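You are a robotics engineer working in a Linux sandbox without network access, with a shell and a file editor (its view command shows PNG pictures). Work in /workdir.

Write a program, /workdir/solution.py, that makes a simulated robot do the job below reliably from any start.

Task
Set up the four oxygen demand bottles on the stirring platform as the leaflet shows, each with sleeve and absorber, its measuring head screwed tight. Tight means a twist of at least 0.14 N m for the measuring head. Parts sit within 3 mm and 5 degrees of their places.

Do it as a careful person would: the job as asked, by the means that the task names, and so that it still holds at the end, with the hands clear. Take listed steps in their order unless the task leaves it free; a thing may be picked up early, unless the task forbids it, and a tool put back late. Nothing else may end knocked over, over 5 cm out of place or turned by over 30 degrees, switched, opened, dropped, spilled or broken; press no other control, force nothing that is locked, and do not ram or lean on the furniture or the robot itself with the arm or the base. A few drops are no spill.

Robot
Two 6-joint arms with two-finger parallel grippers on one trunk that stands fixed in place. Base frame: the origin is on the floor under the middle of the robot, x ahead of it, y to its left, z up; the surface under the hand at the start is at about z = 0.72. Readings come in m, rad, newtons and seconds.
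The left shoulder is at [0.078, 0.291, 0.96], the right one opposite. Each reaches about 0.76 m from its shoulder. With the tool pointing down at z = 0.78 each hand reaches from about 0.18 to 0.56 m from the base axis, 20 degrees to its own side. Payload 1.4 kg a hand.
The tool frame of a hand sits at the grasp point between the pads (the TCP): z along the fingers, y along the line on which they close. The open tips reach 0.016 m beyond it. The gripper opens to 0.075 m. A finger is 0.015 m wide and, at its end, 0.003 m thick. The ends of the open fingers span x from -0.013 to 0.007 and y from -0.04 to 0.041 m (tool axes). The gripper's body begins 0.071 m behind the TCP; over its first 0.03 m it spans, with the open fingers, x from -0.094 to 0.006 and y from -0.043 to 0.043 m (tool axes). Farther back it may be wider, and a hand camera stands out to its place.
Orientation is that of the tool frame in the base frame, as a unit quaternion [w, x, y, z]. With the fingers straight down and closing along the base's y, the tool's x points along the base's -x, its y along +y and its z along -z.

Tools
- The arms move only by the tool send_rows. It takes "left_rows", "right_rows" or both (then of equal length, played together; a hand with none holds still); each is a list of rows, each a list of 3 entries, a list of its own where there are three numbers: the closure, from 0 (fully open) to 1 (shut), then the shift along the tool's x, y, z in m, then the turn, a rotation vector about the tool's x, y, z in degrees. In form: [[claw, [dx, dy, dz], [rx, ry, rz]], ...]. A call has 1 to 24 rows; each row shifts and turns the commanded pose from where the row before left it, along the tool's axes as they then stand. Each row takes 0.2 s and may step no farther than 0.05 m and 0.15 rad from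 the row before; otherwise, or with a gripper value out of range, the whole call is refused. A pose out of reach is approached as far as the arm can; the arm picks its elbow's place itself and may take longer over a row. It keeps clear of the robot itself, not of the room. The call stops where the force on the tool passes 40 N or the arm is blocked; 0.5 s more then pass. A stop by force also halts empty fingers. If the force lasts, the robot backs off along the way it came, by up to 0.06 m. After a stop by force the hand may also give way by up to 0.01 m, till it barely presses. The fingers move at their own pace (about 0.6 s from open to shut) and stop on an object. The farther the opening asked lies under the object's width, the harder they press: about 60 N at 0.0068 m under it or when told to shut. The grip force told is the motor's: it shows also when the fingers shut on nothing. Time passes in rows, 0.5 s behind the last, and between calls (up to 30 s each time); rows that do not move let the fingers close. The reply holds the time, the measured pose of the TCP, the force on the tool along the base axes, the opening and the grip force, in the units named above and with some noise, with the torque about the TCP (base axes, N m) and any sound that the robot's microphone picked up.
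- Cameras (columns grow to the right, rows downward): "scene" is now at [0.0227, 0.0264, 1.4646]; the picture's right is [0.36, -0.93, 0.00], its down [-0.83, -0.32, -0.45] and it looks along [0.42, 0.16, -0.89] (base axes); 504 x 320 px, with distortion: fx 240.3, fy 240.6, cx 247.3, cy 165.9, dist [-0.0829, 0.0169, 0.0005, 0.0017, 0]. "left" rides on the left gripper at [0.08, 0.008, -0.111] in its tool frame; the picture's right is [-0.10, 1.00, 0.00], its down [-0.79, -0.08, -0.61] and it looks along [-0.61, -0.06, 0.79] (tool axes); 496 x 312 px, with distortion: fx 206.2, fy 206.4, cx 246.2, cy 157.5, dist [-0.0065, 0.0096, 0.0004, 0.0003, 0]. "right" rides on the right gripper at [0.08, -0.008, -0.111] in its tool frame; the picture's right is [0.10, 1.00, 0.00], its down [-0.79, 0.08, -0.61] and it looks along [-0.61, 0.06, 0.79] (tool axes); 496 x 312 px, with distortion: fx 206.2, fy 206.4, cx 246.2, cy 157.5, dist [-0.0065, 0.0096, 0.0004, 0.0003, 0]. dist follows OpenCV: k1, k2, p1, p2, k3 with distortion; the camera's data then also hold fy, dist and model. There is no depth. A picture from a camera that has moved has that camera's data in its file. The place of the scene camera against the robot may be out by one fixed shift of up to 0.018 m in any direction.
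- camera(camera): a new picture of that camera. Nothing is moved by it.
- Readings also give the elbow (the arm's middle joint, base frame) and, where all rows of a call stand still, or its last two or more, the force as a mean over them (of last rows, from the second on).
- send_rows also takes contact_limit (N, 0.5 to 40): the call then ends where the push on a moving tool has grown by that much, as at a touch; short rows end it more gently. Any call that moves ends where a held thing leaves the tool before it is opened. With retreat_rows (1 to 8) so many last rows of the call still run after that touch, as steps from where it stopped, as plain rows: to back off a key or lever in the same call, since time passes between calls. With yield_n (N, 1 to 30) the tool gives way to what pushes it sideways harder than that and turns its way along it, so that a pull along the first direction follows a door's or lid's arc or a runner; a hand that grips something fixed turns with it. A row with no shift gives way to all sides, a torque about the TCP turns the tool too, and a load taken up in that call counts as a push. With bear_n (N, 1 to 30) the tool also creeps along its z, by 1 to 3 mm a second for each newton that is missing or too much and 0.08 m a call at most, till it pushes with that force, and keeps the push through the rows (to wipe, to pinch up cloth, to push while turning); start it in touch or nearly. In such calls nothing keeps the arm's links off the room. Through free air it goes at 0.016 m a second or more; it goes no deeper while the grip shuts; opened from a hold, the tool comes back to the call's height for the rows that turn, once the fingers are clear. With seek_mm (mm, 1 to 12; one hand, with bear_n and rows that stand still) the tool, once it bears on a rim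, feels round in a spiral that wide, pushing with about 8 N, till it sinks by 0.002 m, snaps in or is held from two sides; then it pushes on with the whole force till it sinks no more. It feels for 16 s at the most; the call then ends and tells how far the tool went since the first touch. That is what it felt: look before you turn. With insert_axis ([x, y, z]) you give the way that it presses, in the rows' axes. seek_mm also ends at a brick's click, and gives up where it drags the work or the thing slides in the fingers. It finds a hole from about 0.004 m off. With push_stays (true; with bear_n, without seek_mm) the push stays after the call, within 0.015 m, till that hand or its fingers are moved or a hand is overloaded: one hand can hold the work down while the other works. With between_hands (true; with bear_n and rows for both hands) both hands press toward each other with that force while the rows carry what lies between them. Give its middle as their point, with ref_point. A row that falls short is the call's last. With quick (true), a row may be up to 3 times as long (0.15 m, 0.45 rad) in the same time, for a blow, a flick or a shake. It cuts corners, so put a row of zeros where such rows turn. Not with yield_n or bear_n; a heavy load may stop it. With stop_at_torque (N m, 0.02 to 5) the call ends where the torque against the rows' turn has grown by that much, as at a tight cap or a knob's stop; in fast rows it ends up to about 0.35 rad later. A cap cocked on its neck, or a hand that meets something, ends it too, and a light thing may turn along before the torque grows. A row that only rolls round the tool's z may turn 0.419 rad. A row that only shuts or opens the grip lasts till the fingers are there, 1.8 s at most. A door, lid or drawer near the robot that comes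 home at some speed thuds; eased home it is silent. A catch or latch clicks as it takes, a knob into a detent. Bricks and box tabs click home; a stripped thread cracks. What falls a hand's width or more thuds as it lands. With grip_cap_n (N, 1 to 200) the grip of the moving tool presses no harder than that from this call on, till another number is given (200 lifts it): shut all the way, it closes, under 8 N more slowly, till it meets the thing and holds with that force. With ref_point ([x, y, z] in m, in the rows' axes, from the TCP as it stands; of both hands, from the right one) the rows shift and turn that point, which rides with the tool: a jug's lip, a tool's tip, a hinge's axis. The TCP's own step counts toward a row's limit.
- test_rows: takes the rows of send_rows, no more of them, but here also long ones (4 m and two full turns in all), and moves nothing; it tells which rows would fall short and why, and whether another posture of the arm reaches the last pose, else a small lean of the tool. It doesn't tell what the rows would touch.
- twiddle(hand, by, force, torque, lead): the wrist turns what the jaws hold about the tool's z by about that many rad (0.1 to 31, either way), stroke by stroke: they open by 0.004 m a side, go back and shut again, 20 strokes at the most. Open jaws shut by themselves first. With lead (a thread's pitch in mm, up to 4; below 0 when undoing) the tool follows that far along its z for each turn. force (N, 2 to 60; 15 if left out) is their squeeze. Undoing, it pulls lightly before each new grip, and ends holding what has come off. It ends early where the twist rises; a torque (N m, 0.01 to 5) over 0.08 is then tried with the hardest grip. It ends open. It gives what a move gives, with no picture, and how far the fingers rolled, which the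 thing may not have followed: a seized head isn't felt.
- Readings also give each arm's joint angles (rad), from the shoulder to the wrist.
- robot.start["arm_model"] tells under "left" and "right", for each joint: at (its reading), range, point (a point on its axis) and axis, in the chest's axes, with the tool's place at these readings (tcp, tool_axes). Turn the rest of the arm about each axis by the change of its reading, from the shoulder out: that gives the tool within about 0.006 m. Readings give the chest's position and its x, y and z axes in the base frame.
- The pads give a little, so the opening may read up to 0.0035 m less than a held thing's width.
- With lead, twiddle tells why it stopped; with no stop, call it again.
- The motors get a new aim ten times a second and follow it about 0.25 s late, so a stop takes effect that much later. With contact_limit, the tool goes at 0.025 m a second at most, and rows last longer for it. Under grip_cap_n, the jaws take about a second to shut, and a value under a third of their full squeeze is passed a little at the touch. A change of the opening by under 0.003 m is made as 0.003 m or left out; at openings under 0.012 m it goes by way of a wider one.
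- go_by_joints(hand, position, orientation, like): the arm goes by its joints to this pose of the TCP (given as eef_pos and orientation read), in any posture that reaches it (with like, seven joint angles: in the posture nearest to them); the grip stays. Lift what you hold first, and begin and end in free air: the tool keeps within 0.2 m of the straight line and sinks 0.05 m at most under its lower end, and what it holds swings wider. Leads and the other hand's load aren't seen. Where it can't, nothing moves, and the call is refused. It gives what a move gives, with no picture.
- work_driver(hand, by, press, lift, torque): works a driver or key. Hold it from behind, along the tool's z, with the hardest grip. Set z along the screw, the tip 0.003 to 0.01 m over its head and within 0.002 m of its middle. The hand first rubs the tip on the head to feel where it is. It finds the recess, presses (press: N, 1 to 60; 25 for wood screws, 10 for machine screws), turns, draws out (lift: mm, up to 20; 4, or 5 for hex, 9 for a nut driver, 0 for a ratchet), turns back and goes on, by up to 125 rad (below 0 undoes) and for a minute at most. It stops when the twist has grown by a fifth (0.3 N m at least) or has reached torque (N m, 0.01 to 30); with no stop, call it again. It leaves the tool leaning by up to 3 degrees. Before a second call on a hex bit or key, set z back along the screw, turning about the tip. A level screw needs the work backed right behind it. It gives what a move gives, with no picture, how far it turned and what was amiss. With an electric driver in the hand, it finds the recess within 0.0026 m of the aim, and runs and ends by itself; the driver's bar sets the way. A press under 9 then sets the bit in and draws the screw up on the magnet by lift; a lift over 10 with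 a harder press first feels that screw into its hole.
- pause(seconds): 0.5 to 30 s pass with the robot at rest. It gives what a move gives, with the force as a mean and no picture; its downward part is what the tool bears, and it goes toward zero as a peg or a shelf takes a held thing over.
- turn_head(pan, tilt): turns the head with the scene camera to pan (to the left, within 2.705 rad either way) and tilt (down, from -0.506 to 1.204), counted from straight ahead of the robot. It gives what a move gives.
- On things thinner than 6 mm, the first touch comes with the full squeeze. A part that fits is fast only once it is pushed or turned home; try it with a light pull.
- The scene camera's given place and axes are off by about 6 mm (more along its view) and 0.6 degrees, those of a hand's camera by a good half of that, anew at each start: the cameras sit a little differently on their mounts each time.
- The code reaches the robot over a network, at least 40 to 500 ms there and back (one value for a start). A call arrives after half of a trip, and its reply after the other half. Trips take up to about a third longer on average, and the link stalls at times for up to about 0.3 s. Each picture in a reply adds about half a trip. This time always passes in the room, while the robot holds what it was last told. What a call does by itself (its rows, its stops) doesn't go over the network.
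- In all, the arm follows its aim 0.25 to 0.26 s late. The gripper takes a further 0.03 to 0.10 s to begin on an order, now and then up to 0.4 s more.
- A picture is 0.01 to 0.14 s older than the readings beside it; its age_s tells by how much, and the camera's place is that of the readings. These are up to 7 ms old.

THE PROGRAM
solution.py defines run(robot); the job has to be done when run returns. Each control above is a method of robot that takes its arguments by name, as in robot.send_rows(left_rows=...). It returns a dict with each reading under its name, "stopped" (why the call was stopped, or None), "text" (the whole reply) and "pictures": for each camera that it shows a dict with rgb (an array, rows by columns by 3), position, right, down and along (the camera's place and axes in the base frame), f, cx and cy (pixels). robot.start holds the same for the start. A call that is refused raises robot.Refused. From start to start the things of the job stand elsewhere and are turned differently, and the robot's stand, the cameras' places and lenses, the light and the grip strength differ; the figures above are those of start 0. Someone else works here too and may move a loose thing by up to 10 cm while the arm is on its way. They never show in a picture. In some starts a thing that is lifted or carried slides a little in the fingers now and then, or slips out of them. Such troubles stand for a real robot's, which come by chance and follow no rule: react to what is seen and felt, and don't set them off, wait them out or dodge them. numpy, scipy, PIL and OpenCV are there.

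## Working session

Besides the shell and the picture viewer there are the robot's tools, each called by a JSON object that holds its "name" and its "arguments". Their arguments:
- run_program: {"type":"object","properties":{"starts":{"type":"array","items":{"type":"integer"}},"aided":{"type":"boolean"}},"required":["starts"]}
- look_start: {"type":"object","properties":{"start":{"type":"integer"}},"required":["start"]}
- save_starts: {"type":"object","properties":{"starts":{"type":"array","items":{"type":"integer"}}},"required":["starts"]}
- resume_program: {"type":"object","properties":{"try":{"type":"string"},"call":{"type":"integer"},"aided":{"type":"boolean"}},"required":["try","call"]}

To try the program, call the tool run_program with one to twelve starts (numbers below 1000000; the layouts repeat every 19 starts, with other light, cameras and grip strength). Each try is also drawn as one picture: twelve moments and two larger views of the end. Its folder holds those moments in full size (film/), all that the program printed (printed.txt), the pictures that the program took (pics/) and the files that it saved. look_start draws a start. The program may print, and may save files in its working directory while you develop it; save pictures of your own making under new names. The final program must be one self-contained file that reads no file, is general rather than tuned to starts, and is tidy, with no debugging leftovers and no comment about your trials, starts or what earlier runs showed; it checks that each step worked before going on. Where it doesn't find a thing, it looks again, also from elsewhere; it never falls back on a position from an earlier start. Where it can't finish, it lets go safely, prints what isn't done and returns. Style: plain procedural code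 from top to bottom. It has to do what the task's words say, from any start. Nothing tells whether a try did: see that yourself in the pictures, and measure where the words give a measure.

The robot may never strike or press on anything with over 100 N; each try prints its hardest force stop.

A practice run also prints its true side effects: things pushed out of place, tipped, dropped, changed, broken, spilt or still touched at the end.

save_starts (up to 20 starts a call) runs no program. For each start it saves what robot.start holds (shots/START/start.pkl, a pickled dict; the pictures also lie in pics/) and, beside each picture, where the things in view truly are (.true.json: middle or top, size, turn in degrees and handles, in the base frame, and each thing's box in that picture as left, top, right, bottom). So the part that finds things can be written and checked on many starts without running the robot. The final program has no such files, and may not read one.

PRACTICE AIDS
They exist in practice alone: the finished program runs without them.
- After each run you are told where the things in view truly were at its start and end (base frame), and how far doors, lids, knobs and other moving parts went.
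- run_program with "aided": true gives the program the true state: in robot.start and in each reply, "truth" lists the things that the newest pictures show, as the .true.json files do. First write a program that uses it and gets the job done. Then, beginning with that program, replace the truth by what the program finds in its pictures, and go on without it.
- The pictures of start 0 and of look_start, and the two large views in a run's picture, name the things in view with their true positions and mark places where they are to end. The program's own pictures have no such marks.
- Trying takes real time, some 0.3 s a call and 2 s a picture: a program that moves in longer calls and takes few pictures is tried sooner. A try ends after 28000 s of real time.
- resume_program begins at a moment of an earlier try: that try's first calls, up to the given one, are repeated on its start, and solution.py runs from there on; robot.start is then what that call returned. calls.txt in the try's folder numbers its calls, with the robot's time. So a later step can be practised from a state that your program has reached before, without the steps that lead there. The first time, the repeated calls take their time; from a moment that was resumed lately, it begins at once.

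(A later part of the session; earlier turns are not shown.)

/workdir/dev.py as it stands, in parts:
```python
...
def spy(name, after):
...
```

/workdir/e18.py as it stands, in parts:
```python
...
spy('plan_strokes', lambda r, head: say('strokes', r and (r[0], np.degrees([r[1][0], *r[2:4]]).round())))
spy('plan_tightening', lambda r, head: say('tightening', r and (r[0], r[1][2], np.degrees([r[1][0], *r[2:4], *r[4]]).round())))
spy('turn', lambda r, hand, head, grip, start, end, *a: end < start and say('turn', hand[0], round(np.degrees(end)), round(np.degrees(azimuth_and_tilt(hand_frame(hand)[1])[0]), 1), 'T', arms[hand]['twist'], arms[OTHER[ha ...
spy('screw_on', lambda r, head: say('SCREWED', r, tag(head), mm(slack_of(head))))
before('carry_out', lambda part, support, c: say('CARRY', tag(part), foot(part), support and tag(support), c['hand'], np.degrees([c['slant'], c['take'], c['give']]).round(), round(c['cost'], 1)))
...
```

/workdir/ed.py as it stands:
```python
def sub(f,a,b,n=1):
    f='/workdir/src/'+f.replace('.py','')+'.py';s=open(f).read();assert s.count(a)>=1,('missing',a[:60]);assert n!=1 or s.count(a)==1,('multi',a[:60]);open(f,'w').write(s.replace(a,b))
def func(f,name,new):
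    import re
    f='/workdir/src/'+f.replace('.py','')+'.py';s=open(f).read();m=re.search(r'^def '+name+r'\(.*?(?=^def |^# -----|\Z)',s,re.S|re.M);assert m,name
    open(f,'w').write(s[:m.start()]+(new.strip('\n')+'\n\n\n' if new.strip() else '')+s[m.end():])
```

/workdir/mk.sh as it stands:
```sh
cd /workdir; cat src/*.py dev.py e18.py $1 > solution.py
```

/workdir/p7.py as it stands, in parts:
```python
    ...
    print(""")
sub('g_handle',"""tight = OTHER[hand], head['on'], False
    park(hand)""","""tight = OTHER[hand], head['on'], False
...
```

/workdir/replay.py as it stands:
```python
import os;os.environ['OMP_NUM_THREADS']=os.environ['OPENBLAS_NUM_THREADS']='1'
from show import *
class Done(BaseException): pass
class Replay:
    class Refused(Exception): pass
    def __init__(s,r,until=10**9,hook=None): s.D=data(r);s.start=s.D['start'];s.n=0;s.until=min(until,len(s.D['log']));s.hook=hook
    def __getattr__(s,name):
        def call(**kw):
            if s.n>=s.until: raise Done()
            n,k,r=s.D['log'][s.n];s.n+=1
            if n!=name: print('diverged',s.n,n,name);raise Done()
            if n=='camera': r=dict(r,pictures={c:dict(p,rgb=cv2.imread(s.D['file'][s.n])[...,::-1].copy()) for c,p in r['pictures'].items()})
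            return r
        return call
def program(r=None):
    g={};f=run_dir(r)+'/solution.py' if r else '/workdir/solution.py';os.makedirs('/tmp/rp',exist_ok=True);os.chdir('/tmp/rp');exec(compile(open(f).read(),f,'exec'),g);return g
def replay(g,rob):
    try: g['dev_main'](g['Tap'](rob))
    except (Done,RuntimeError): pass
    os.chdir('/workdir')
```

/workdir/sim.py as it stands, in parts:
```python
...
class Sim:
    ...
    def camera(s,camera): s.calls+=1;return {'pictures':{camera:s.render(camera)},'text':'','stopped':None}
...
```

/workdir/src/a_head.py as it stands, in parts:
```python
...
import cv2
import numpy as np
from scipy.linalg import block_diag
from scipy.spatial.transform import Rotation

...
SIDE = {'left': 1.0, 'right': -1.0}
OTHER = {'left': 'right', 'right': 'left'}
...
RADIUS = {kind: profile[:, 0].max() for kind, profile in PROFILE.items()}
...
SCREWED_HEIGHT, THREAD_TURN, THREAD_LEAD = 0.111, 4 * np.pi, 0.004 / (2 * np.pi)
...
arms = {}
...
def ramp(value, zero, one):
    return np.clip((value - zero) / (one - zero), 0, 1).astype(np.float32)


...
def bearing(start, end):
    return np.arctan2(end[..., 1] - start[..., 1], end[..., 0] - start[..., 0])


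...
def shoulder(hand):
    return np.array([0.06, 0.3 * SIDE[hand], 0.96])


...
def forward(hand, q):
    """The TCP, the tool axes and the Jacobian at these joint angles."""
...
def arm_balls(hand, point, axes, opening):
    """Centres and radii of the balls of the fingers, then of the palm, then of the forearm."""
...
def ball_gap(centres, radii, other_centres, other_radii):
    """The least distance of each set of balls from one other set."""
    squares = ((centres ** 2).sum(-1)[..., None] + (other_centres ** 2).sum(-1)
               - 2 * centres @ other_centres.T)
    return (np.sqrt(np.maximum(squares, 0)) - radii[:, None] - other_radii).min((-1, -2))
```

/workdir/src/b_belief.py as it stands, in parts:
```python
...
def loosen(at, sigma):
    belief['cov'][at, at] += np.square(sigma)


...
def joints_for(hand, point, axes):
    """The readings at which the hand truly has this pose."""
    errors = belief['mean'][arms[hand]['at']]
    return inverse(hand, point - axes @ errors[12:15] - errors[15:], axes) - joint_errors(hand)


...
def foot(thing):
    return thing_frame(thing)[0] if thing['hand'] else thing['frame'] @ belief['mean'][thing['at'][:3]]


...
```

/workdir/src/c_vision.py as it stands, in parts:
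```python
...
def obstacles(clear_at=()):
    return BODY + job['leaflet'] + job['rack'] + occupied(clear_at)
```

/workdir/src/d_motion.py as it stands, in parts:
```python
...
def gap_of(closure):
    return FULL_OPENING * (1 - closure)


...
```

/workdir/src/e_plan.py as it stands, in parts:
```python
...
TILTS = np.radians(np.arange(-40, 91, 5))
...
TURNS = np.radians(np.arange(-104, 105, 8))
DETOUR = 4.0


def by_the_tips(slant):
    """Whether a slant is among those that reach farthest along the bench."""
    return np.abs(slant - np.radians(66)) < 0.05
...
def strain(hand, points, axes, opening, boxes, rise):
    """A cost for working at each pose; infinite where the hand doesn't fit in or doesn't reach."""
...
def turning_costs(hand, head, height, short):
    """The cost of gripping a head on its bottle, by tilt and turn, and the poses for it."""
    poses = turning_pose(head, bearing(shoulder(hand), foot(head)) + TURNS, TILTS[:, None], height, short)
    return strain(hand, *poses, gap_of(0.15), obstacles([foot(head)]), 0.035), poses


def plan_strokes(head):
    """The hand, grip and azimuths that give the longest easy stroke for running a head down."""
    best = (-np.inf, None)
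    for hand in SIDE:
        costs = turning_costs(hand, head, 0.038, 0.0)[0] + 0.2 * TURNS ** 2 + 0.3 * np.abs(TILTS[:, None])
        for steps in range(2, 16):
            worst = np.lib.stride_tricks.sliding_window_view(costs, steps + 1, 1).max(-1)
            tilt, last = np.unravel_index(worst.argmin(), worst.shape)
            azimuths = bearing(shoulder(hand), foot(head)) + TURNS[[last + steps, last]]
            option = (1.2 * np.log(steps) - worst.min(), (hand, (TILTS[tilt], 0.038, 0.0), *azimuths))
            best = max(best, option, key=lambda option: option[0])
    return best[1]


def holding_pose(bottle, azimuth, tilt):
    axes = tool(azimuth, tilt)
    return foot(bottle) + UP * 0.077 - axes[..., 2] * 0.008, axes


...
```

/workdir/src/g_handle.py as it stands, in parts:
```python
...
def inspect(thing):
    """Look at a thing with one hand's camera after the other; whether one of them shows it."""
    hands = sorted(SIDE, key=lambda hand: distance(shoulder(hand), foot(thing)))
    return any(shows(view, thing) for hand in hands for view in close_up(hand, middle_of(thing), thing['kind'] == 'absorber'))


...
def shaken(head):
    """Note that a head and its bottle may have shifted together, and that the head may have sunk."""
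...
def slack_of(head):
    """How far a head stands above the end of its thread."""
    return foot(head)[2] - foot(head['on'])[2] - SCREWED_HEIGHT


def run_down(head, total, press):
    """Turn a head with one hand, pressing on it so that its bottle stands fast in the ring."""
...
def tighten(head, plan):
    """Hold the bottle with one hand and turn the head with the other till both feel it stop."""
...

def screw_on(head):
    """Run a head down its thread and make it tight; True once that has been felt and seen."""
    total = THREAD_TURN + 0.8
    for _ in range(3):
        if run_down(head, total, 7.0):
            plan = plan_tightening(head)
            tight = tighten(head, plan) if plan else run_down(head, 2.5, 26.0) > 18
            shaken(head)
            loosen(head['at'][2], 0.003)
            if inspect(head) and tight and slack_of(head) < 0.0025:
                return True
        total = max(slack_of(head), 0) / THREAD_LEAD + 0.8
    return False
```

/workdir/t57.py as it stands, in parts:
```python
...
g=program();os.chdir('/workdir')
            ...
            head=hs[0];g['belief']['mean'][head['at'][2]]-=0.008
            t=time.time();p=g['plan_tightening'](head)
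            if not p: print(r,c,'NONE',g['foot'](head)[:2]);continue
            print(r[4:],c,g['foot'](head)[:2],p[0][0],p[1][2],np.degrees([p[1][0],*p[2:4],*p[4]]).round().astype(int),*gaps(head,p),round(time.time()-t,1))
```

```bash
cd /workdir && python3 - <<'E'
from ed import *
func('e_plan','plan_tightening','''def as_read(hand, point, axes):
    """The pose that the readings give for a true one. The robot keeps its arms apart by these."""
    return forward(hand, joints_for(hand, point, axes))[:2]


def holding_costs(hand, bottle, failed):
    """The cost of holding a bottle in its ring, and the azimuths and tilts that go with it."""
    tilts = np.radians([66, 70, 74, 78, 82])
    holds = np.array(list(itertools.product(bearing(shoulder(hand), foot(bottle)) + TURNS, tilts)))
    costs = strain(hand, *holding_pose(bottle, *holds.T), gap_of(0.1), obstacles([foot(bottle)]), 0.1)
    for turner, *_, (azimuth, _) in failed:
        costs += (turner != hand) * (0.5 + 2 * np.exp(-((holds[:, 0] - azimuth) / 0.25) ** 2))
    return costs, holds


def plan_tightening(head, failed):
    """Poses for one hand to hold the bottle while the other turns the head in short strokes."""
    best = (np.inf, None)
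    for hand, (short, steps, drawback) in itertools.product(SIDE, STROKES):
        holder = OTHER[hand]
        hold_costs, holds = holding_costs(holder, head['on'], failed)
        costs, (points, axes) = turning_costs(hand, head, 0.048, short)
        within = np.isfinite(costs)
        balls = arm_balls(hand, points[within], axes[within], gap_of(0.2))
        read = [as_read(hand, *pose) for pose in zip(points[within], axes[within])]
        eyes = np.reshape([point + turn @ arms[hand]['mount'][0] for point, turn in read], (-1, 1, 3))
        for i in np.argsort(hold_costs):
            if hold_costs[i] + drawback >= best[0]:
                break
            pose, width = holding_pose(head['on'], *holds[i]), 2 * RADIUS['bottle']
            gap = np.minimum(
                ball_gap(*balls, *arm_balls(holder, *pose, width)),
                ball_gap(eyes, np.array([0.03]), *arm_balls(holder, *as_read(holder, *pose), width)))
            total = costs + hold_costs[i] + drawback
            total[within] += np.where(gap > 0.004, 4 * np.exp(-gap / 0.012), np.inf)
            worst = sliding_window_view(total, steps + 1, 1).max(-1)
            tilt, last = np.unravel_index(worst.argmin(), worst.shape)
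            turns = bearing(shoulder(hand), foot(head)) + TURNS[[last + steps, last]]
            option = (worst.min(), (hand, (TILTS[tilt], 0.048, short), *turns, holds[i]))
            best = min(best, option, key=lambda option: option[0])
    return best[1]
''')
sub('e_plan','DETOUR = 4.0\n','''DETOUR = 4.0

# Strokes for tightening: the grip's distance from the head's axis, steps of TURNS, and a cost.
STROKES = [(0.005, 3, 0), (0.011, 3, 1), (0.012, 2, 3)]
''')
sub('e_plan','np.lib.stride_tricks.sliding_window_view(costs','sliding_window_view(costs')
sub('a_head','import numpy as np\n','import numpy as np\nfrom numpy.lib.stride_tricks import sliding_window_view\n')
func('g_handle','screw_on','''def screw_on(head):
    """Run a head down its thread and make it tight; True once that has been felt and seen."""
    total, failed = THREAD_TURN + 0.8, []
    for _ in range(4):
        if run_down(head, total, 7.0):
            plan = plan_tightening(head, failed)
            tight = tighten(head, plan) if plan else run_down(head, 2.5, 26.0) > 18
            shaken(head)
            loosen(head['at'][2], 0.003)
            if inspect(head) and tight and slack_of(head) < 0.0025:
                return True
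            failed += [plan] if plan else []
        total = max(slack_of(head), 0) / THREAD_LEAD + 0.8
    return False
''')
s=open('e18.py').read().replace("spy('plan_tightening', lambda r, head:","spy('plan_tightening', lambda r, head, failed:");open('e18.py','w').write(s)
s=open('t57.py').read().replace("g['plan_tightening'](head)","g['plan_tightening'](head,[])").replace("round(time.time()-t,1))","round(time.time()-t,1),'NEXT',(lambda p:(p[0][0],p[1][2],np.degrees([p[1][0],*p[2:4],*p[4]]).round().astype(int)))(g['plan_tightening'](head,[p])))");open('t57.py','w').write(s)
E
sh mk.sh; python3 t57.py > t57.log 2>&1; tail -70 t57.log | cut -c1-210 | sed 's/cam \[[^]]*\] all/all/'
```

```text
start1995 887 [0.5553 0.2687] r 0.005 [ 85  73  49 -52  82] all   6 all  13 cam [93 87 84 79 75 80] 0.4 NEXT ('r', 0.005, array([ 85,  73,  49, -68,  74]))
start1995 1199 [0.562  0.1811] l 0.005 [ 25 -29 -53   4  82] all  17 all  12 cam [48 40 35 52 62 86] 0.5 NEXT ('l', 0.005, array([ 25, -21, -45,  12,  82]))
start1995 1452 [0.5669 0.0933] l 0.005 [ 30 -22 -46   6  82] all  16 all  13 cam [36 28 24 50 59 81] 0.4 NEXT ('r', 0.005, array([50, 54, 30,  2, 82]))
039_start1996 852 NONE [0.451  0.3762]
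039_start1996 1143 NONE [0.4443 0.2902]
start1996 1402 [0.4353 0.2025] l 0.005 [ 10 -39 -63  -3  78] all  13 all  14 cam [65 55 48 55 64 94] 0.6 NEXT ('l', 0.005, array([15, 65, 41,  5, 82]))
start1999 892 [0.4059 0.1487] r 0.005 [ 40  92  68 -64  78] all  17 all  22 cam [171 166 158 152 140 150] 0.8 NEXT ('l', 0.005, array([ 10, -40, -64,  -4,  78]))
start1999 1129 [0.4011 0.0612] l 0.005 [ 10 -35 -59  -1  78] all  14 all   6 cam [63 51 42 61 73 96] 0.7 NEXT ('r', 0.005, array([20, 55, 31,  5, 78]))
start1999 1359 [ 0.397  -0.0263] r 0.005 [15 47 23 -4 78] all  15 all  17 cam [93 82 68 58 37 57] 0.8 NEXT ('l', 0.005, array([ 15, -36, -60,  -1,  78]))
start2004 1086 [0.6184 0.1542] r 0.005 [ 75  71  47 -71  78] all  12 all   9 cam [119 111 104 100  96 108] 0.4 NEXT ('l', 0.005, array([ 40, -23, -47,   7,  82]))
start2004 1394 [0.6185 0.0665] l 0.005 [ 45 -23 -47   1  82] all   8 all   3 cam [15 14 15 40 50 60] 0.4 NEXT ('l', 0.005, array([ 45, -15, -39,   9,  82]))
start5702 667 [0.6449 0.1869] r 0.011 [ 90  56  32 -67  82] all   7 all   8 cam [75 72 71 66 63 66] 0.3 NEXT ('r', 0.011, array([ 90,  56,  32, -67,  82]))
start5702 860 [0.6217 0.0999] l 0.005 [ 45 -36 -60  -5  82] all   7 all   7 cam [11 10 10 36 44 59] 0.3 NEXT ('l', 0.005, array([ 45, -36, -60,  -5,  82]))
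start5705 652 [0.4816 0.3232] r 0.005 [ 90  72  48 -69  74] all   7 all   8 cam [87 85 85 77 70 74] 0.5 NEXT ('r', 0.005, array([ 90,  72,  48, -69,  74]))
start5705 815 [0.4864 0.2357] l 0.005 [ 15 -33 -57   4  82] all  20 all   3 cam [ 67  54  43  63  82 100] 0.4 NEXT ('l', 0.005, array([ 15, -25, -49,  12,  82]))
start5705 1021 [0.4891 0.1487] l 0.005 [ 15 -27 -51   6  74] all   6 all  -6 cam [44 32 23 43 63 78] 0.7 NEXT ('l', 0.005, array([ 10, -35, -59,  -2,  74]))
start5705 1183 [0.4946 0.0611] l 0.005 [ 35 -69 -93  88  78] all  20 all  17 cam [171 164 159 164 167 179] 0.7 NEXT ('l', 0.005, array([ 35, -69, -93,  64,  78]))
start5706 551 [0.5277 0.2354] r 0.005 [ 80  81  57 -56  78] all   9 all   0 cam [103  96  90  89  87  93] 0.4 NEXT ('l', 0.005, array([ 20, -24, -48,   9,  82]))
start5706 724 [0.53   0.1464] l 0.005 [ 20 -26 -50   4  82] all  18 all  15 cam [53 41 32 55 69 92] 0.5 NEXT ('l', 0.005, array([ 20, -18, -42,  12,  82]))
start5706 895 [0.5335 0.0587] l 0.005 [ 30 -43 -67 -11  78] all   7 all   3 cam [36 29 26 53 63 85] 0.5 NEXT ('l', 0.005, array([ 25, -19, -43,  13,  78]))
start5706 1187 [ 0.5375 -0.0291] l 0.005 [ 40 -51 -75  78  78] all  16 all   6 cam [141 134 129 139 148 158] 0.6 NEXT ('l', 0.005, array([ 40, -51, -75,  54,  82]))
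start5707 558 [0.4793 0.303 ] r 0.005 [ 75  79  55 -48  82] all   9 all   7 cam [106  98  92  89  81  88] 0.5 NEXT ('r', 0.005, array([ 75,  71,  47, -72,  74]))
start5707 735 [0.4785 0.2145] l 0.005 [ 10   4 -20   3  82] all  26 all  32 cam [56 43 33 38 47 69] 0.6 NEXT ('l', 0.005, array([ 15, -36, -60,  -5,  78]))
start5707 907 [0.4778 0.1287] l 0.005 [ 15 -38 -62  -2  82] all  20 all  26 cam [78 61 46 56 67 96] 0.7 NEXT ('r', 0.005, array([40, 70, 46, 10, 82]))
start5707 1079 [0.4768 0.0403] l 0.005 [ 35 -72 -96  87  78] all  21 all  13 cam [157 151 145 151 152 166] 0.8 NEXT ('l', 0.005, array([ 35, -72, -96,  63,  78]))
start5711 564 [0.4426 0.1802] r 0.005 [ 50  91  67 -58  78] all  15 all   4 cam [151 146 142 134 123 131] 0.9 NEXT ('l', 0.005, array([ 10,  -1, -25,   4,  82]))
start5711 742 [0.4532 0.0912] l 0.005 [ 15 -28 -52   5  82] all  20 all  16 cam [ 82  72  57  65  75 103] 0.7 NEXT ('r', 0.005, array([35, 77, 53, 12, 82]))
start5711 930 [0.4646 0.0025] r 0.005 [20 69 45  4 82] all  16 all   3 cam [96 88 74 60 38 59] 0.6 NEXT ('l', 0.005, array([ 20, -20, -44,   5,  78]))
start5711 1107 [ 0.4741 -0.0838] l 0.005 [ 40 -59 -83  68  78] all  16 all  25 cam [150 144 139 147 154 172] 0.7 NEXT ('l', 0.005, array([ 40, -59, -83,  52,  78]))
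start5713 546 [0.4031 0.3007] r 0.005 [ 70  76  52 -64  74] all   4 all  13 cam [132 124 117 109 101 112] 0.5 NEXT ('l', 0.005, array([-5, 16, -8, 12, 82]))
start5713 710 [0.3933 0.2131] l 0.005 [  5 -39 -63   1  78] all  13 all  -2 cam [61 48 38 55 72 90] 0.6 NEXT ('l', 0.005, array([ -5, -23, -47,  -7,  78]))
start5713 868 [0.3856 0.1262] l 0.005 [  5 -36 -60  -3  74] all   8 all  -7 cam [42 28 17 34 52 70] 0.8 NEXT ('r', 0.005, array([30, 53, 29,  4, 74]))
start5713 1043 [0.3765 0.0384] l 0.005 [  30  -88 -112   79   78] all  23 all  12 cam [168 160 154 159 157 172] 1.1 NEXT ('l', 0.005, array([  35, -104, -128,   55,   74]))
start5714 540 [0.404  0.3381] r 0.005 [ 70  78  54 -42  82] all   4 all   8 cam [110 103  96  89  81  87] 0.5 NEXT ('r', 0.005, array([ 75,  86,  62, -66,  70]))
start5714 695 [0.409  0.2502] l 0.005 [  0   8 -16   2  78] all  24 all  25 cam [64 52 42 41 47 68] 0.6 NEXT ('l', 0.005, array([  5,   8, -16,  10,  82]))
start5714 915 [0.4117 0.1637] l 0.005 [ 10 -29 -53   5  74] all   9 all   8 cam [54 45 39 49 57 86] 0.7 NEXT ('l', 0.005, array([ 10, -37, -61,  -3,  74]))
start5714 1082 [0.4148 0.0759] l 0.005 [  35  -80 -104   87   78] all  24 all  13 cam [166 160 149 153 149 166] 0.9 NEXT ('l', 0.005, array([  30,  -88, -112,   63,   78]))
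start5715 607 [0.5085 0.1757] l 0.005 [ 20 -31 -55  -1  82] all  19 all  15 cam [51 41 35 48 57 85] 0.7 NEXT ('r', 0.005, array([ 60,  79,  55, -64,  78]))
start5715 792 [0.5137 0.0877] l 0.005 [ 20 -25 -49   1  82] all  20 all  18 cam [48 38 30 46 55 83] 0.5 NEXT ('r', 0.005, array([45, 57, 33,  7, 82]))
start5715 957 [ 0.5172 -0.0009] l 0.005 [ 30 -33 -57   1  82] all  15 all  17 cam [51 45 39 47 59 81] 0.5 NEXT ('r', 0.005, array([35, 65, 41,  6, 82]))
start5715 1166 [ 0.5213 -0.0897] r 0.005 [25 65 41  8 82] all  16 all  14 cam [85 72 61 50 40 53] 0.7 NEXT ('l', 0.005, array([ 45, -48, -72,  73,  78]))
```

```bash
cd /workdir && python3 - <<'E'
from ed import *
func('e_plan','as_read','''def balls_as_read(hand, points, axes, opening):
    """An arm's balls where its readings have them at these poses, with more room for the camera.

    It is by these that the robot keeps its arms apart.
    """
    poses = [forward(hand, q)[:2] for q in joints_for(hand, points, axes)]
    points, axes = [np.array(part) for part in zip(*poses)]
    centres, radii = arm_balls(hand, points, axes, opening)
    eyes = points + axes @ arms[hand]['mount'][0]
    return np.concatenate([centres, eyes[:, None]], 1), np.r_[radii, 0.032]
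''')
func('e_plan','plan_tightening','''def plan_tightening(head, failed):
    """Poses for one hand to hold the bottle while the other turns the head in short strokes."""
    best = (np.inf, None)
    for hand, (short, steps, drawback) in itertools.product(SIDE, STROKES):
        holder = OTHER[hand]
        hold_costs, holds = holding_costs(holder, head['on'], failed)
        costs, poses = turning_costs(hand, head, 0.048, short)
        within = np.isfinite(costs)
        if not within.any():
            continue
        balls = [(way(hand, *[part[within] for part in poses], gap_of(0.2)),
                  way(holder, *holding_pose(head['on'], *holds.T), 2 * RADIUS['bottle']))
                 for way in (arm_balls, balls_as_read)]
        for i in np.argsort(hold_costs):
            if hold_costs[i] + drawback >= best[0]:
                break
            gap, read_gap = [ball_gap(*own, centres[i], radii) for own, (centres, radii) in balls]
            total = costs + hold_costs[i] + drawback
            total[within] += (np.where(gap > 0.004, 4 * np.exp(-gap / 0.012), np.inf)
                              + 3 * ramp(read_gap, 0.004, -0.008))
            worst = sliding_window_view(total, steps + 1, 1).max(-1)
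            tilt, last = np.unravel_index(worst.argmin(), worst.shape)
            turns = bearing(shoulder(hand), foot(head)) + TURNS[[last + steps, last]]
            option = (worst.min(), (hand, (TILTS[tilt], 0.048, short), *turns, holds[i]))
            best = min(best, option, key=lambda option: option[0])
    return best[1]
''')
E
sh mk.sh; python3 t57.py > t57.log 2>&1; tail -70 t57.log | cut -c1-210 | sed 's/cam \[[^]]*\] all/all/;s/array//'
```

```text
start1995 887 [0.5553 0.2687] r 0.005 [ 85  73  49 -52  82] all   6 all  13 cam [93 87 84 79 75 80] 0.4 NEXT ('r', 0.005, ([ 85,  73,  49, -68,  74]))
start1995 1199 [0.562  0.1811] l 0.005 [ 25 -29 -53   4  82] all  17 all  12 cam [48 40 35 52 62 86] 0.6 NEXT ('l', 0.005, ([ 25, -21, -45,  12,  82]))
start1995 1452 [0.5669 0.0933] l 0.005 [ 30 -22 -46   6  82] all  16 all  13 cam [36 28 24 50 59 81] 0.8 NEXT ('r', 0.005, ([50, 54, 30,  2, 82]))
039_start1996 852 NONE [0.451  0.3762]
039_start1996 1143 NONE [0.4443 0.2902]
start1996 1402 [0.4353 0.2025] l 0.005 [  5   9 -15  -3  78] all  25 all  20 cam [48 35 24 21 26 49] 0.7 NEXT ('l', 0.005, ([10, 17, -7,  5, 82]))
start1999 892 [0.4059 0.1487] r 0.005 [ 40  92  68 -64  78] all  17 all  22 cam [171 166 158 152 140 150] 1.0 NEXT ('l', 0.005, ([  0,   8, -16,  -4,  78]))
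start1999 1129 [0.4011 0.0612] l 0.005 [ 10 -35 -59  -1  78] all  14 all   6 cam [63 51 42 61 73 96] 0.8 NEXT ('r', 0.005, ([20, 55, 31,  5, 78]))
start1999 1359 [ 0.397  -0.0263] r 0.005 [15 39 15 -4 78] all  15 all  16 cam [80 71 63 44 25 47] 1.0 NEXT ('l', 0.005, ([ 15, -36, -60,  -1,  78]))
start2004 1086 [0.6184 0.1542] r 0.005 [ 75  71  47 -71  78] all  12 all   9 cam [119 111 104 100  96 108] 0.5 NEXT ('l', 0.005, ([ 40, -23, -47,   7,  82]))
start2004 1394 [0.6185 0.0665] l 0.005 [ 45 -23 -47   1  82] all   8 all   3 cam [15 14 15 40 50 60] 0.5 NEXT ('l', 0.005, ([ 45, -23, -47,   1,  82]))
start5702 667 [0.6449 0.1869] r 0.011 [ 90  56  32 -67  82] all   7 all   8 cam [75 72 71 66 63 66] 0.3 NEXT ('r', 0.011, ([ 90,  56,  32, -67,  82]))
start5702 860 [0.6217 0.0999] l 0.005 [ 45 -36 -60  -5  82] all   7 all   7 cam [11 10 10 36 44 59] 0.4 NEXT ('l', 0.005, ([ 45, -36, -60,  -5,  82]))
start5705 652 [0.4816 0.3232] r 0.005 [ 90  72  48 -69  74] all   7 all   8 cam [87 85 85 77 70 74] 0.4 NEXT ('r', 0.005, ([ 90,  72,  48, -69,  74]))
start5705 815 [0.4864 0.2357] l 0.005 [ 10 -17 -41   4  82] all  20 all   4 cam [60 44 30 44 61 84] 0.5 NEXT ('l', 0.005, ([ 15, -25, -49,  12,  82]))
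start5705 1021 [0.4891 0.1487] l 0.005 [ 10   5 -19  22  78] all  14 all   5 cam [49 33 20 35 52 74] 1.2 NEXT ('l', 0.005, ([ 15, -35, -59,  -2,  78]))
start5705 1183 [0.4946 0.0611] l 0.005 [ 35 -69 -93  88  78] all  20 all  17 cam [171 164 159 164 167 179] 1.1 NEXT ('l', 0.005, ([ 30, -69, -93,  64,  82]))
start5706 551 [0.5277 0.2354] r 0.005 [ 75  73  49 -80  74] all  12 all   4 cam [117 110 104  99  96 108] 0.5 NEXT ('l', 0.005, ([ 20, -24, -48,   9,  82]))
start5706 724 [0.53   0.1464] l 0.005 [ 20 -26 -50   4  82] all  18 all  15 cam [53 41 32 55 69 92] 0.6 NEXT ('l', 0.005, ([ 20, -18, -42,  12,  82]))
start5706 895 [0.5335 0.0587] l 0.005 [ 25 -35 -59 -11  78] all  12 all   8 cam [28 17 11 36 60 72] 0.7 NEXT ('l', 0.005, ([ 25, -11, -35,  13,  78]))
start5706 1187 [ 0.5375 -0.0291] l 0.005 [ 40 -51 -75  78  78] all  16 all   6 cam [141 134 129 139 148 158] 0.9 NEXT ('l', 0.005, ([ 40, -51, -75,  54,  82]))
start5707 558 [0.4793 0.303 ] r 0.005 [ 75  79  55 -48  82] all   9 all   7 cam [106  98  92  89  81  88] 0.5 NEXT ('r', 0.005, ([ 75,  79,  55, -48,  82]))
start5707 735 [0.4785 0.2145] l 0.005 [ 10  12 -12   3  82] all  28 all  32 cam [58 45 35 34 41 62] 0.7 NEXT ('l', 0.005, ([ 10,  -4, -28,  -5,  82]))
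start5707 907 [0.4778 0.1287] l 0.005 [ 15 -38 -62  -2  82] all  20 all  26 cam [78 61 46 56 67 96] 0.7 NEXT ('r', 0.005, ([40, 70, 46, 10, 82]))
start5707 1079 [0.4768 0.0403] l 0.005 [ 35 -72 -96  87  78] all  21 all  13 cam [157 151 145 151 152 166] 0.9 NEXT ('l', 0.005, ([ 35, -72, -96,  63,  78]))
start5711 564 [0.4426 0.1802] l 0.005 [10 15 -9  4 82] all  28 all  27 cam [53 39 27 31 41 64] 1.0 NEXT ('r', 0.005, ([ 50,  91,  67, -58,  78]))
start5711 742 [0.4532 0.0912] l 0.005 [ 15 -28 -52   5  82] all  20 all  16 cam [ 82  72  57  65  75 103] 0.8 NEXT ('r', 0.005, ([30, 69, 45, 12, 82]))
start5711 930 [0.4646 0.0025] r 0.005 [25 61 37  4 82] all  17 all   4 cam [80 72 67 43 20 40] 0.8 NEXT ('l', 0.005, ([ 20, -20, -44,   5,  78]))
start5711 1107 [ 0.4741 -0.0838] l 0.005 [ 40 -59 -83  68  78] all  16 all  25 cam [150 144 139 147 154 172] 0.8 NEXT ('l', 0.005, ([ 40, -59, -83,  52,  78]))
start5713 546 [0.4031 0.3007] r 0.005 [ 70  76  52 -64  74] all   4 all  13 cam [132 124 117 109 101 112] 0.5 NEXT ('l', 0.005, ([ 5, 24,  0, 12, 82]))
start5713 710 [0.3933 0.2131] l 0.005 [ -5   9 -15   1  78] all  26 all   8 cam [60 44 31 29 31 60] 0.6 NEXT ('l', 0.005, ([ -5,   1, -23,  -7,  78]))
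start5713 868 [0.3856 0.1262] l 0.005 [-10  28   4   5  74] all  16 all   4 cam [64 50 37 31 28 56] 1.0 NEXT ('r', 0.005, ([30, 53, 29,  4, 74]))
start5713 1043 [0.3765 0.0384] l 0.005 [  30  -88 -112   79   78] all  23 all  12 cam [168 160 154 159 157 172] 1.3 NEXT ('l', 0.005, ([-5, 64, 40, 47, 74]))
start5714 540 [0.404  0.3381] r 0.005 [ 70  78  54 -42  82] all   4 all   8 cam [110 103  96  89  81  87] 0.5 NEXT ('l', 0.005, ([ 5, 30,  6, 22, 82]))
start5714 695 [0.409  0.2502] l 0.005 [  5   8 -16   2  78] all  23 all  26 cam [51 39 29 29 36 56] 0.5 NEXT ('l', 0.005, ([ 5, 16, -8, 10, 78]))
start5714 915 [0.4117 0.1637] l 0.005 [ 0 19 -5  5 74] all  20 all  21 cam [53 42 32 28 30 52] 0.8 NEXT ('l', 0.005, ([  0,  11, -13,  -3,  74]))
start5714 1082 [0.4148 0.0759] l 0.005 [  35  -80 -104   87   78] all  24 all  13 cam [166 160 149 153 149 166] 1.2 NEXT ('l', 0.005, ([  30,  -88, -112,   63,   78]))
start5715 607 [0.5085 0.1757] l 0.005 [ 10   9 -15  -1  82] all  28 all  22 cam [51 37 26 23 28 52] 0.9 NEXT ('r', 0.005, ([ 60,  79,  55, -64,  78]))
start5715 792 [0.5137 0.0877] l 0.005 [ 20 -25 -49   1  82] all  20 all  18 cam [48 38 30 46 55 83] 0.8 NEXT ('r', 0.005, ([40, 57, 33,  7, 82]))
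start5715 957 [ 0.5172 -0.0009] r 0.005 [30 57 33  6 82] all  17 all  15 cam [75 62 52 42 24 36] 0.8 NEXT ('l', 0.005, ([ 30, -25, -49,   1,  82]))
start5715 1166 [ 0.5213 -0.0897] r 0.005 [25 57 33  8 82] all  19 all  14 cam [80 66 54 45 23 39] 1.2 NEXT ('l', 0.005, ([ 45, -48, -72,  73,  78]))
```

```bash
cd /workdir && python3 - <<'E'
from ed import *
sub('g_handle',"plan = plan_tightening(head, failed)\n","plan = len(failed) < 3 and plan_tightening(head, failed)\n")
E
sed -n 1,345p src/c_vision.py
```

```text
# ---------------------------------------------------------------- pictures

def picture_axes(picture):
    left, _, right = np.linalg.svd(np.array([picture['right'], picture['down'], picture['along']]).T)
    return left @ right


def camera_frame(view):
    """The true place and axes of the camera at a fresh or kept view, and their slopes."""
    if 'at' in view:
        errors = belief['mean'][view['at']]
        return (view['pose'][0] + errors[:3], rotation(errors[3:]) @ view['pose'][1],
                np.eye(len(belief['mean']))[view['at']])
    point, axes, slopes = hand_frame(view['camera'])
    place, turn = arms[view['camera']]['mount']
    return point + axes @ place, axes @ turn, carried(slopes, axes @ place)


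def keep(view):
    """Let the filter go on refining the pose from which a hand's picture was taken."""
    at = new_unknowns(np.zeros(6), np.zeros(6))
    eye, axes, slopes = camera_frame(view)
    restate(at, np.zeros(6), np.zeros(6), slopes)
    view.update(at=at, pose=(eye, axes))
    return view


def project(view, points):
    """Pixels of points that are given in the camera's own axes."""
    depth = np.maximum(points[..., 2], 1e-3)
    x, y = points[..., 0] / depth, points[..., 1] / depth
    k1, k2, p1, p2, k3 = view['dist']
    r2 = np.minimum(x * x + y * y, 3.0)
    gain = 1 + r2 * (k1 + r2 * (k2 + r2 * k3))
    u = view['f'] * (x * gain + 2 * p1 * x * y + p2 * (r2 + 2 * x * x)) + view['cx']
    v = view['fy'] * (y * gain + p1 * (r2 + 2 * y * y) + 2 * p2 * x * y) + view['cy']
    return np.clip(np.stack([u, v], -1), -3000, 3000)


def pixels(view, points):
    return project(view, (points - view['eye']) @ view['axes'])


def sample(image, uv):
    """The image between its pixels; zero outside it."""
    flat = uv.reshape(-1, 2).astype(np.float32)
    padded = np.pad(flat, ((0, 256 - len(flat) % 256), (0, 0))).reshape(-1, 256, 2)
    values = cv2.remap(image, padded, None, cv2.INTER_LINEAR)
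    return values.reshape(padded.size // 2, -1)[:len(flat)].reshape(uv.shape[:-1] + image.shape[2:])


def blank_out(mask, uv):
    cv2.fillConvexPoly(mask, cv2.convexHull(np.round(uv).reshape(-1, 2).astype(np.int32)), 0)


def free_of_fingers(view):
    """A mask of the pixels in which a camera isn't looking at its own hand."""
    mask = np.ones(view['rgb'].shape[:2], np.float32)
    if view['camera'] in SIDE:
        place, axes = arms[view['camera']]['mount']
        pad = np.array([0, arms[view['camera']]['opening'] / 2, 0])
        finger = np.vstack([[[-0.06, 0.025, -0.085], [0.0067, 0.025, -0.075],
                             [0.0067, 0.025, -0.052]], FINGER, [[-0.07, 0, -0.075]]]) + pad
        rail = np.array([[0.007, 0.058, -0.062], [0.007, -0.058, -0.062], [0, -0.058, -0.13],
                         [0, 0.058, -0.13]])
        for shape in (finger, finger * [1, -1, 1], rail):
            uv = project(view, (shape - place) @ axes)
            cv2.fillPoly(mask, [np.round(uv).astype(np.int32)], 0)
    mask[:3] = mask[-3:] = mask[:, :3] = mask[:, -3:] = 0
    return cv2.erode(mask, np.ones((5, 5)))


def colour_maps(view):
    """For each kind, how much each pixel looks like it, counted from the grey of the bench."""
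    logs = np.log(cv2.GaussianBlur(view['rgb'], (0, 0), 0.7) + 4)
    light, red = logs.mean(2), logs[..., 0] - logs[..., 1]
    grey = (view['free'] > 0) & (light >= np.percentile(light[view['free'] > 0], 35))
    red -= np.median(red[grey])
    small = np.uint8(np.clip(light[::4, ::4] * 45, 0, 255))
    around = cv2.resize(cv2.medianBlur(small, 21), light.shape[::-1]) / np.float32(45)
    thin = light - cv2.morphologyEx(light, cv2.MORPH_OPEN, np.ones((15, 15)))
    teal = ramp(red, -0.1, -0.3)
    shade = light - np.median(light[grey])
    return {'ring': (ramp(thin, 0.1, 0.35) - teal + 1) / 2,
            'head': ramp(light - around, 0.03, 0.25) * (1 - teal),
            'sleeve': ramp(red, 0.4, 0.75), 'bottle': ramp(red, 0.05, 0.22) * ramp(shade, -0.15, -0.5),
            'collar': ramp(shade, -0.45, -0.9) * ramp(np.abs(red), 0.3, 0.15),
            'absorber': ramp(light - around, 0.0, 0.2) * ramp(thin, 0.05, 0.25) * (1 - teal)}


def new_view(camera, picture):
    view = dict(picture, camera=camera, rgb=picture['rgb'].astype(np.float32), fits={})
    if camera == 'scene':
        view.update(at=belief['scene'], pose=(view['position'], picture_axes(view)))
    view['free'] = free_of_fingers(view)
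    view['maps'] = colour_maps(view)
    view['eye'], view['axes'], _ = camera_frame(view)
    return view


def find_edges(view, uv, normals, is_stripe, reach):
    """Offset and strength of the colour edge or dark stripe nearest each pixel along its normal."""
    steps = np.arange(-reach - 2, reach + 2.1, 0.5)
    line = uv[:, None] + steps[:, None] * normals[:, None]
    tangents = normals[:, None, ::-1] * [0.8, -0.8]
    colours = sum(sample(view['rgb'], line + k * tangents) for k in (-1, 0, 1)) / 3
    change = colours[:, 3:-1] - colours[:, 1:-3]
    change = np.linalg.norm(change[:, :-2] + 2 * change[:, 1:-1] + change[:, 2:], axis=-1) / 4
    dip = (np.minimum(colours[:, :-6], colours[:, 6:]) + colours[:, :-6] + colours[:, 6:]) / 3
    change[is_stripe] = np.maximum(dip - colours[:, 3:-3], 0).sum(-1)[is_stripe] * 0.6
    before, peak, after, steps = change[:, :-2], change[:, 1:-1], change[:, 2:], steps[4:-4]
    merit = ((peak >= before) & (peak > after)) * np.sqrt(peak) * np.exp(-(steps / reach) ** 2 / 2)
    best = np.arange(len(uv)), merit.argmax(1)
    bow = np.minimum(before - 2 * peak + after, -1e-6)[best]
    offsets = steps[best[1]] + np.clip(0.25 * (before - after)[best] / bow, -0.5, 0.5)
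    return offsets, peak[best] * (merit[best] > 0)


def fit_edges(view, shape, slopes, prior, x, blur=0.5):
    """Refine the numbers x, which move a shape's pixels by their slopes, till these lie on edges."""
    across = np.einsum('ni,nik->nk', shape['normals'], slopes)
    for reach in blur + np.array([2.5, 1.5, 1.0]):
        offsets, strength = find_edges(view, shape['uv'] + slopes @ x, shape['normals'],
                                       shape['stripe'], round(2 * reach) / 2)
        found = offsets + across @ x
        for _ in range(3):
            support = ramp(strength, 2, 12) / (1 + ((found - across @ x) / (0.4 * reach)) ** 2)
            weights = support / blur ** 2 * min(1, 40 / len(support))
            information, pull = across.T @ (across * weights[:, None]), across.T @ (weights * found)
            x = np.linalg.solve(information + np.linalg.inv(prior), pull)
    return x, information, pull, support.mean()


def locate_mount(hand, views):
    """Find from the outline of the open fingers where the hand's camera truly sits."""
    place, axes = arms[hand]['mount']
    spots = np.r_[np.linspace(0.1, 2.95, 36), 3.5, np.linspace(4.3, 6.6, 24)]
    edge = np.stack([np.interp(spots, range(len(FINGER)), c) for c in FINGER.T], 1)
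    edge[:, 1] += arms[hand]['opening'] / 2
    run_on = edge + 1e-4 * unit(np.diff(FINGER, axis=0))[spots.astype(int)]
    edge, run_on = [np.vstack([points, points * [1, -1, 1]]) - place for points in (edge, run_on)]
    normals = unit(project(views[0], run_on @ axes) - project(views[0], edge @ axes))[:, ::-1]
    normals *= np.repeat([[-1, 1], [1, -1]], len(spots), 0)
    shifts = np.array(list(itertools.product(np.arange(-0.012, 0.0121, 0.0015), repeat=3)))
    tried = project(views[0], (edge - shifts[:, None]) @ axes)
    contrast = 0
    for view in views:
        light = cv2.GaussianBlur(np.log(view['rgb'].mean(2) + 20), (0, 0), 1)
        step = sample(light, tried + 2 * normals) - sample(light, tried - 2 * normals)
        contrast += np.clip(step, -0.5, 0.5).mean(1)
    shift = shifts[contrast.argmax()]
    uv = project(views[0], (edge - shift) @ axes)
    slopes = np.stack([project(views[0], (edge - shift - d) @ axes) - uv
                       for d in 1e-5 * np.eye(3)], -1) / 1e-5
    shape = {'uv': uv, 'normals': normals, 'stripe': np.zeros(len(uv), bool)}
    fits = [fit_edges(view, shape, slopes, 0.002 ** 2 * np.eye(3), np.zeros(3)) for view in views]
    shift = shift + np.linalg.solve(sum(fit[1] for fit in fits), sum(fit[2] for fit in fits))
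    arms[hand]['mount'] = place + shift, axes


# ---------------------------------------------------------------- outlines

def behind(profile, points, eye):
    """Which points a round body hides from the eye; all are given in the body's own axes."""
    start, run = profile[:-1], np.diff(profile, axis=0)
    nr, nz = run[:, 1], -run[:, 0]
    plane = nr * start[:, 0] + nz * start[:, 1]
    rays = eye - points
    e, f = plane - nz * points[:, 2:], -nz * rays[:, 2:]
    a = nr ** 2 * (rays[:, :2] ** 2).sum(1, keepdims=True) - f * f
    b = nr ** 2 * (rays[:, :2] * points[:, :2]).sum(1, keepdims=True) - e * f
    c = nr ** 2 * (points[:, :2] ** 2).sum(1, keepdims=True) - e * e
    root = np.sqrt(np.maximum(b * b - a * c, 0)) * (nr != 0)
    t = (np.stack([root, -root]) - b) / np.where(a == 0, 1e-30, a)
    r = np.hypot(points[:, :1] + t * rays[:, :1], points[:, 1:2] + t * rays[:, 1:2])
    z = points[:, 2:] + t * rays[:, 2:]
    share = ((r - start[:, 0]) * run[:, 0] + (z - start[:, 1]) * run[:, 1]) / (run ** 2).sum(1)
    met = np.abs(nr * r + nz * z - plane) < 1e-5 * np.hypot(nr, nz)
    return (met & (t > 1e-4) & (t < 1) & (share >= 0) & (share <= 1)).any((0, 2))


def contour(kind, eye, spacing):
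    """Points, tangents and normals along a round body's flanks (0), rims (1) and stripes (2)."""
    profile = PROFILE[kind]
    run = np.diff(profile, axis=0)
    facing = unit(run[:, ::-1] * [1, -1])
    away, toward = np.hypot(eye[0], eye[1]), np.arctan2(eye[1], eye[0])
    rows = []
    for i, (r, z) in enumerate(profile[:-1]):
        cos = (r - facing[i, 1] * (eye[2] - z) / max(facing[i, 0], 1e-6)) / away
        if facing[i, 0] > 0.05 and abs(cos) < 1:
            count = max(1, round(np.hypot(*run[i]) * away / np.hypot(away, eye[2] - z) / spacing))
            rows += [[*(profile[i] + run[i] * (k + 0.5) / count), sign * np.arccos(cos), *facing[i], 0]
                     for k in range(count) for sign in (-1, 1)]
        if i and r:
            angles = np.linspace(0, 2 * np.pi, max(12, int(2 * np.pi * r / spacing)), endpoint=False)
            below, above = [(away * np.cos(angles) - r) * n[0] + (eye[2] - z) * n[1] > 0
                            for n in facing[i - 1:i + 1]]
            convex = run[i - 1] @ facing[i] > 0
            shown = (below != above) & convex | below & above & (i in CREASES.get(kind, []))
            normal = unit(facing[i - 1] + facing[i])
            rows += [[r, z, angle, *normal, 1] for angle in angles[shown]]
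    rows += [[RADIUS[kind], z, angle, 1, 0, 2] for z in STRIPES.get(kind, []) for angle in (-0.6, 0, 0.6)
             if spacing < 0.0033 * away / np.hypot(away, eye[2] - z)]
    r, z, angle, nr, nz, style = np.array(rows).T[..., None]
    out = heading(toward + angle[:, 0])
    points, normals = out * r + UP * z, out * nr + UP * nz
    tangents = np.where(style, np.cross(UP, out), UP * nr - out * nz)
    seen = ~behind(profile, points + 1e-4 * normals, eye)
    return points[seen], tangents[seen], normals[seen], style[seen, 0] == 2


def body_frame(thing):
    """Foot and axes of a thing as it looks; a held sleeve is squeezed flat."""
    place, axes, _ = thing_frame(thing)
    if thing['hand'] and thing['kind'] == 'sleeve':
        axes = axes * [1, np.clip(arms[thing['hand']]['opening'] / 0.0302, 0.4, 1), 1]
    return place, axes


def hidden_by_robot(view, points):
    """Which points lie behind the robot's chest or behind an arm other than the camera's own."""
    eye = view['eye']
    rays = points - eye
    share = (CHEST[6] - eye[2]) / np.minimum(rays[..., 2], -1e-6)
    level = eye + rays * share[..., None]
    hidden = (share > 0) & (share < 1) & (np.abs(level[..., :2]) < CHEST[3:5]).all(-1)
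    for centres, radii in view['balls']:
        along = unit(rays) @ (centres - eye).T
        aside = ((centres - eye) ** 2).sum(1) - along ** 2
        nearer = (along > 0) & (along < np.linalg.norm(rays, axis=-1, keepdims=True) + radii)
        hidden |= (nearer & (aside < (radii + 0.002) ** 2)).any(-1)
    return hidden


def outline(view, thing, spacing=2.5):
    """The part of a thing's outline that should show in the view: points, pixels, their normals."""
    place, axes = body_frame(thing)
    kind, eye = 'collar' if axes[2, 2] < -0.9 else thing['kind'], view['eye']
    middle = (place + axes[:, 2] * HEIGHT[kind] / 2 - eye) @ view['axes']
    if middle[2] < 0.04 or np.abs(middle[:2]).max() > 1.5 * middle[2]:
        return None
    scale = view['f'] / middle[2]
    *vectors, stripe = contour(kind, np.linalg.solve(axes, eye - place), spacing / scale)
    points, tangents, normals = vectors[0] @ axes.T + place, vectors[1] @ axes.T, vectors[2] @ axes.T
    uv = pixels(view, points)
    across = unit(pixels(view, points + 1e-4 * tangents) - uv)[:, ::-1] * [1, -1]
    across[((pixels(view, points + 1e-4 * normals) - uv) * across).sum(1) < 0] *= -1
    seen = (sample(view['free'], uv) > 0.99) & ~hidden_by_robot(view, points)
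    if kind == 'absorber' and not thing['hand'] and upright(axes[:, 2]):
        seen &= points[:, 2] > TABLE + 0.028
    for other, (origin, frame) in view['bodies']:
        aside = np.cross(unit(place - eye), origin - eye)
        if other is not thing and np.linalg.norm(aside) < 0.16:
            local = (np.vstack([points, eye]) - origin) @ np.linalg.inv(frame).T
            seen &= ~behind(PROFILE[other['kind']] * [1.02, 1], local[:-1], local[-1])
    if seen.sum() < 8:
        return None
    return {'kind': kind, 'points': points[seen], 'uv': uv[seen], 'normals': across[seen],
            'stripe': stripe[seen], 'share': seen.mean(), 'scale': scale}


def align(view):
    """While a camera's pose is still vague, first bring all outlines onto their colours at once."""
    eye, axes, slopes = camera_frame(view)
    spread = slopes @ belief['cov'] @ slopes.T + np.diag([0.002 ** 2] * 3 + [0] * 3)
    if np.trace(spread[3:, 3:]) < 0.02 ** 2:
        return
    shapes = list(filter(None, (outline(view, thing, 6) for thing in things)))
    best = np.zeros((40, 6))
    for blur, scatter, count in ((3, 1.1, 80), (2.5, 0.25, 25), (2, 0.12, 20), (1.5, 0.06, 20)):
        tried = np.repeat(best, count, 0)
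        tried += scatter * job['random'].multivariate_normal(np.zeros(6), spread, len(tried))
        turned = Rotation.from_rotvec(tried[:, 3:]).as_matrix() @ axes
        merit = -0.05 * (tried @ np.linalg.inv(spread) * tried).sum(1)
        for shape in shapes:
            colour = cv2.GaussianBlur(view['maps'][shape['kind']], (0, 0), blur)
            uv = project(view, (shape['points'] - eye - tried[:, None, :3]) @ turned)
            step = shape['normals'] * blur * (0.8 if shape['kind'] in ('ring', 'absorber') else 1.5)
            contrast = sample(colour, uv - step) - sample(colour, uv + step)
            merit += (contrast * sample(view['free'], uv + step)).sum(1) / np.sqrt(len(step))
        best = tried[np.argsort(-merit)[:40]]
    belief['mean'] += belief['cov'] @ slopes.T @ np.linalg.solve(spread, best[0])


def colour_contrast(view, shape, uv):
    """How much more the inside of an outline at these pixels has its kind's colour than the outside."""
    step = shape['normals'] * max(1.3, 8 * SOFTNESS[shape['kind']] * shape['scale'])
    colour = view['maps'][shape['kind']]
    return (sample(colour, uv - step) - sample(colour, uv + step)).mean(-1)


def border_merit(view, shape, uv):
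    """How well an outline, put at each of several sets of pixels, lies on edges and on its colour."""
    inner, middle, outer = [sample(view['rgb'], uv + k * shape['normals']) for k in (-1.3, 0, 1.3)]
    dip = np.maximum(np.minimum(inner, outer) - middle, 0).sum(-1) * 2
    edge = np.where(shape['stripe'], dip, np.linalg.norm(inner - outer, axis=-1))
    merit = (edge / (edge + 30) * sample(view['free'], uv + 1.3 * shape['normals'])).mean(-1)
    white = shape['kind'] in ('head', 'absorber')
    return merit + 0.6 * ramp(shape['scale'] * white, 800, 500) * colour_contrast(view, shape, uv)


def best_start(view, shape, flow, spread):
    """The change of pose, within the spread, at which an outline fits best."""
    root = np.linalg.cholesky(spread)
    _, sizes, modes = np.linalg.svd((flow @ root).reshape(-1, 6) / np.sqrt(len(flow)), False)
    counts = np.minimum(3 * sizes[:3] + [1, 1, 0], [22, 22, 6]).astype(int)
    tried = np.array(list(itertools.product(*[range(-n, n + 1) for n in counts]))) / sizes[:3]
    tried = tried[(tried ** 2).sum(1) < 16]
    starts, some = tried @ modes[:3] @ root.T, slice(None, None, len(flow) // 70 + 1)
    merit = border_merit(view, dict(shape, normals=shape['normals'][some], stripe=shape['stripe'][some]),
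                         shape['uv'][some] + np.einsum('nik,sk->sni', flow[some], starts))
    return starts[np.argmax(merit - 0.012 * (tried ** 2).sum(1))]


def fit_score(view, shape, uv, support):
    return support + np.clip(colour_contrast(view, shape, uv), 0, 0.2)


def measure(view, thing):
    """Fit a thing's outline in the view and update the filter; return how well the outline fits."""
    view['eye'], view['axes'], camera_slopes = camera_frame(view)
    shape = outline(view, thing)
    if not shape:
        return None
    points, uv = shape['points'], shape['uv']
    place, _, slopes = thing_frame(thing)
    slopes = slopes - carried(camera_slopes, place - view['eye'])
    spread = slopes @ belief['cov'] @ slopes.T
    wide = spread + slopes[:, thing['at']] @ looseness(thing) @ slopes[:, thing['at']].T + 1e-10 * np.eye(6)
    moves = [np.broadcast_to(axis, points.shape) for axis in np.eye(3)]
    moves += [np.cross(axis, points - place) for axis in np.eye(3)]
    flow = np.stack([pixels(view, points + 1e-5 * move) - uv for move in moves], -1) / 1e-5

    # Besides the pose, the whole outline may be a little shifted, swollen or skewed.
    blur = 0.3 + shape['scale'] * SOFTNESS[thing['kind']]
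    flaws = np.dstack([np.broadcast_to(np.eye(2), (len(uv), 2, 2)),
                       shape['normals'] * ~shape['stripe'][:, None],
                       np.kron((uv - uv.mean(0))[:, None], np.eye(2))])
    flaw_cov = np.diag([0.15 + blur / 3] * 2 + [blur] + [0.004] * 4) ** 2
    start = np.r_[best_start(view, shape, flow, wide), np.zeros(7)]
    x, information, pull, support = fit_edges(view, shape, np.dstack([flow, flaws]),
                                              block_diag(wide, flaw_cov), start, max(blur, 0.5))
    mix = information[:6, 6:] @ np.linalg.inv(information[6:, 6:] + np.linalg.inv(flaw_cov))
    information, pull = information[:6, :6] - mix @ information[6:, :6], pull[:6] - mix @ pull[6:]
```

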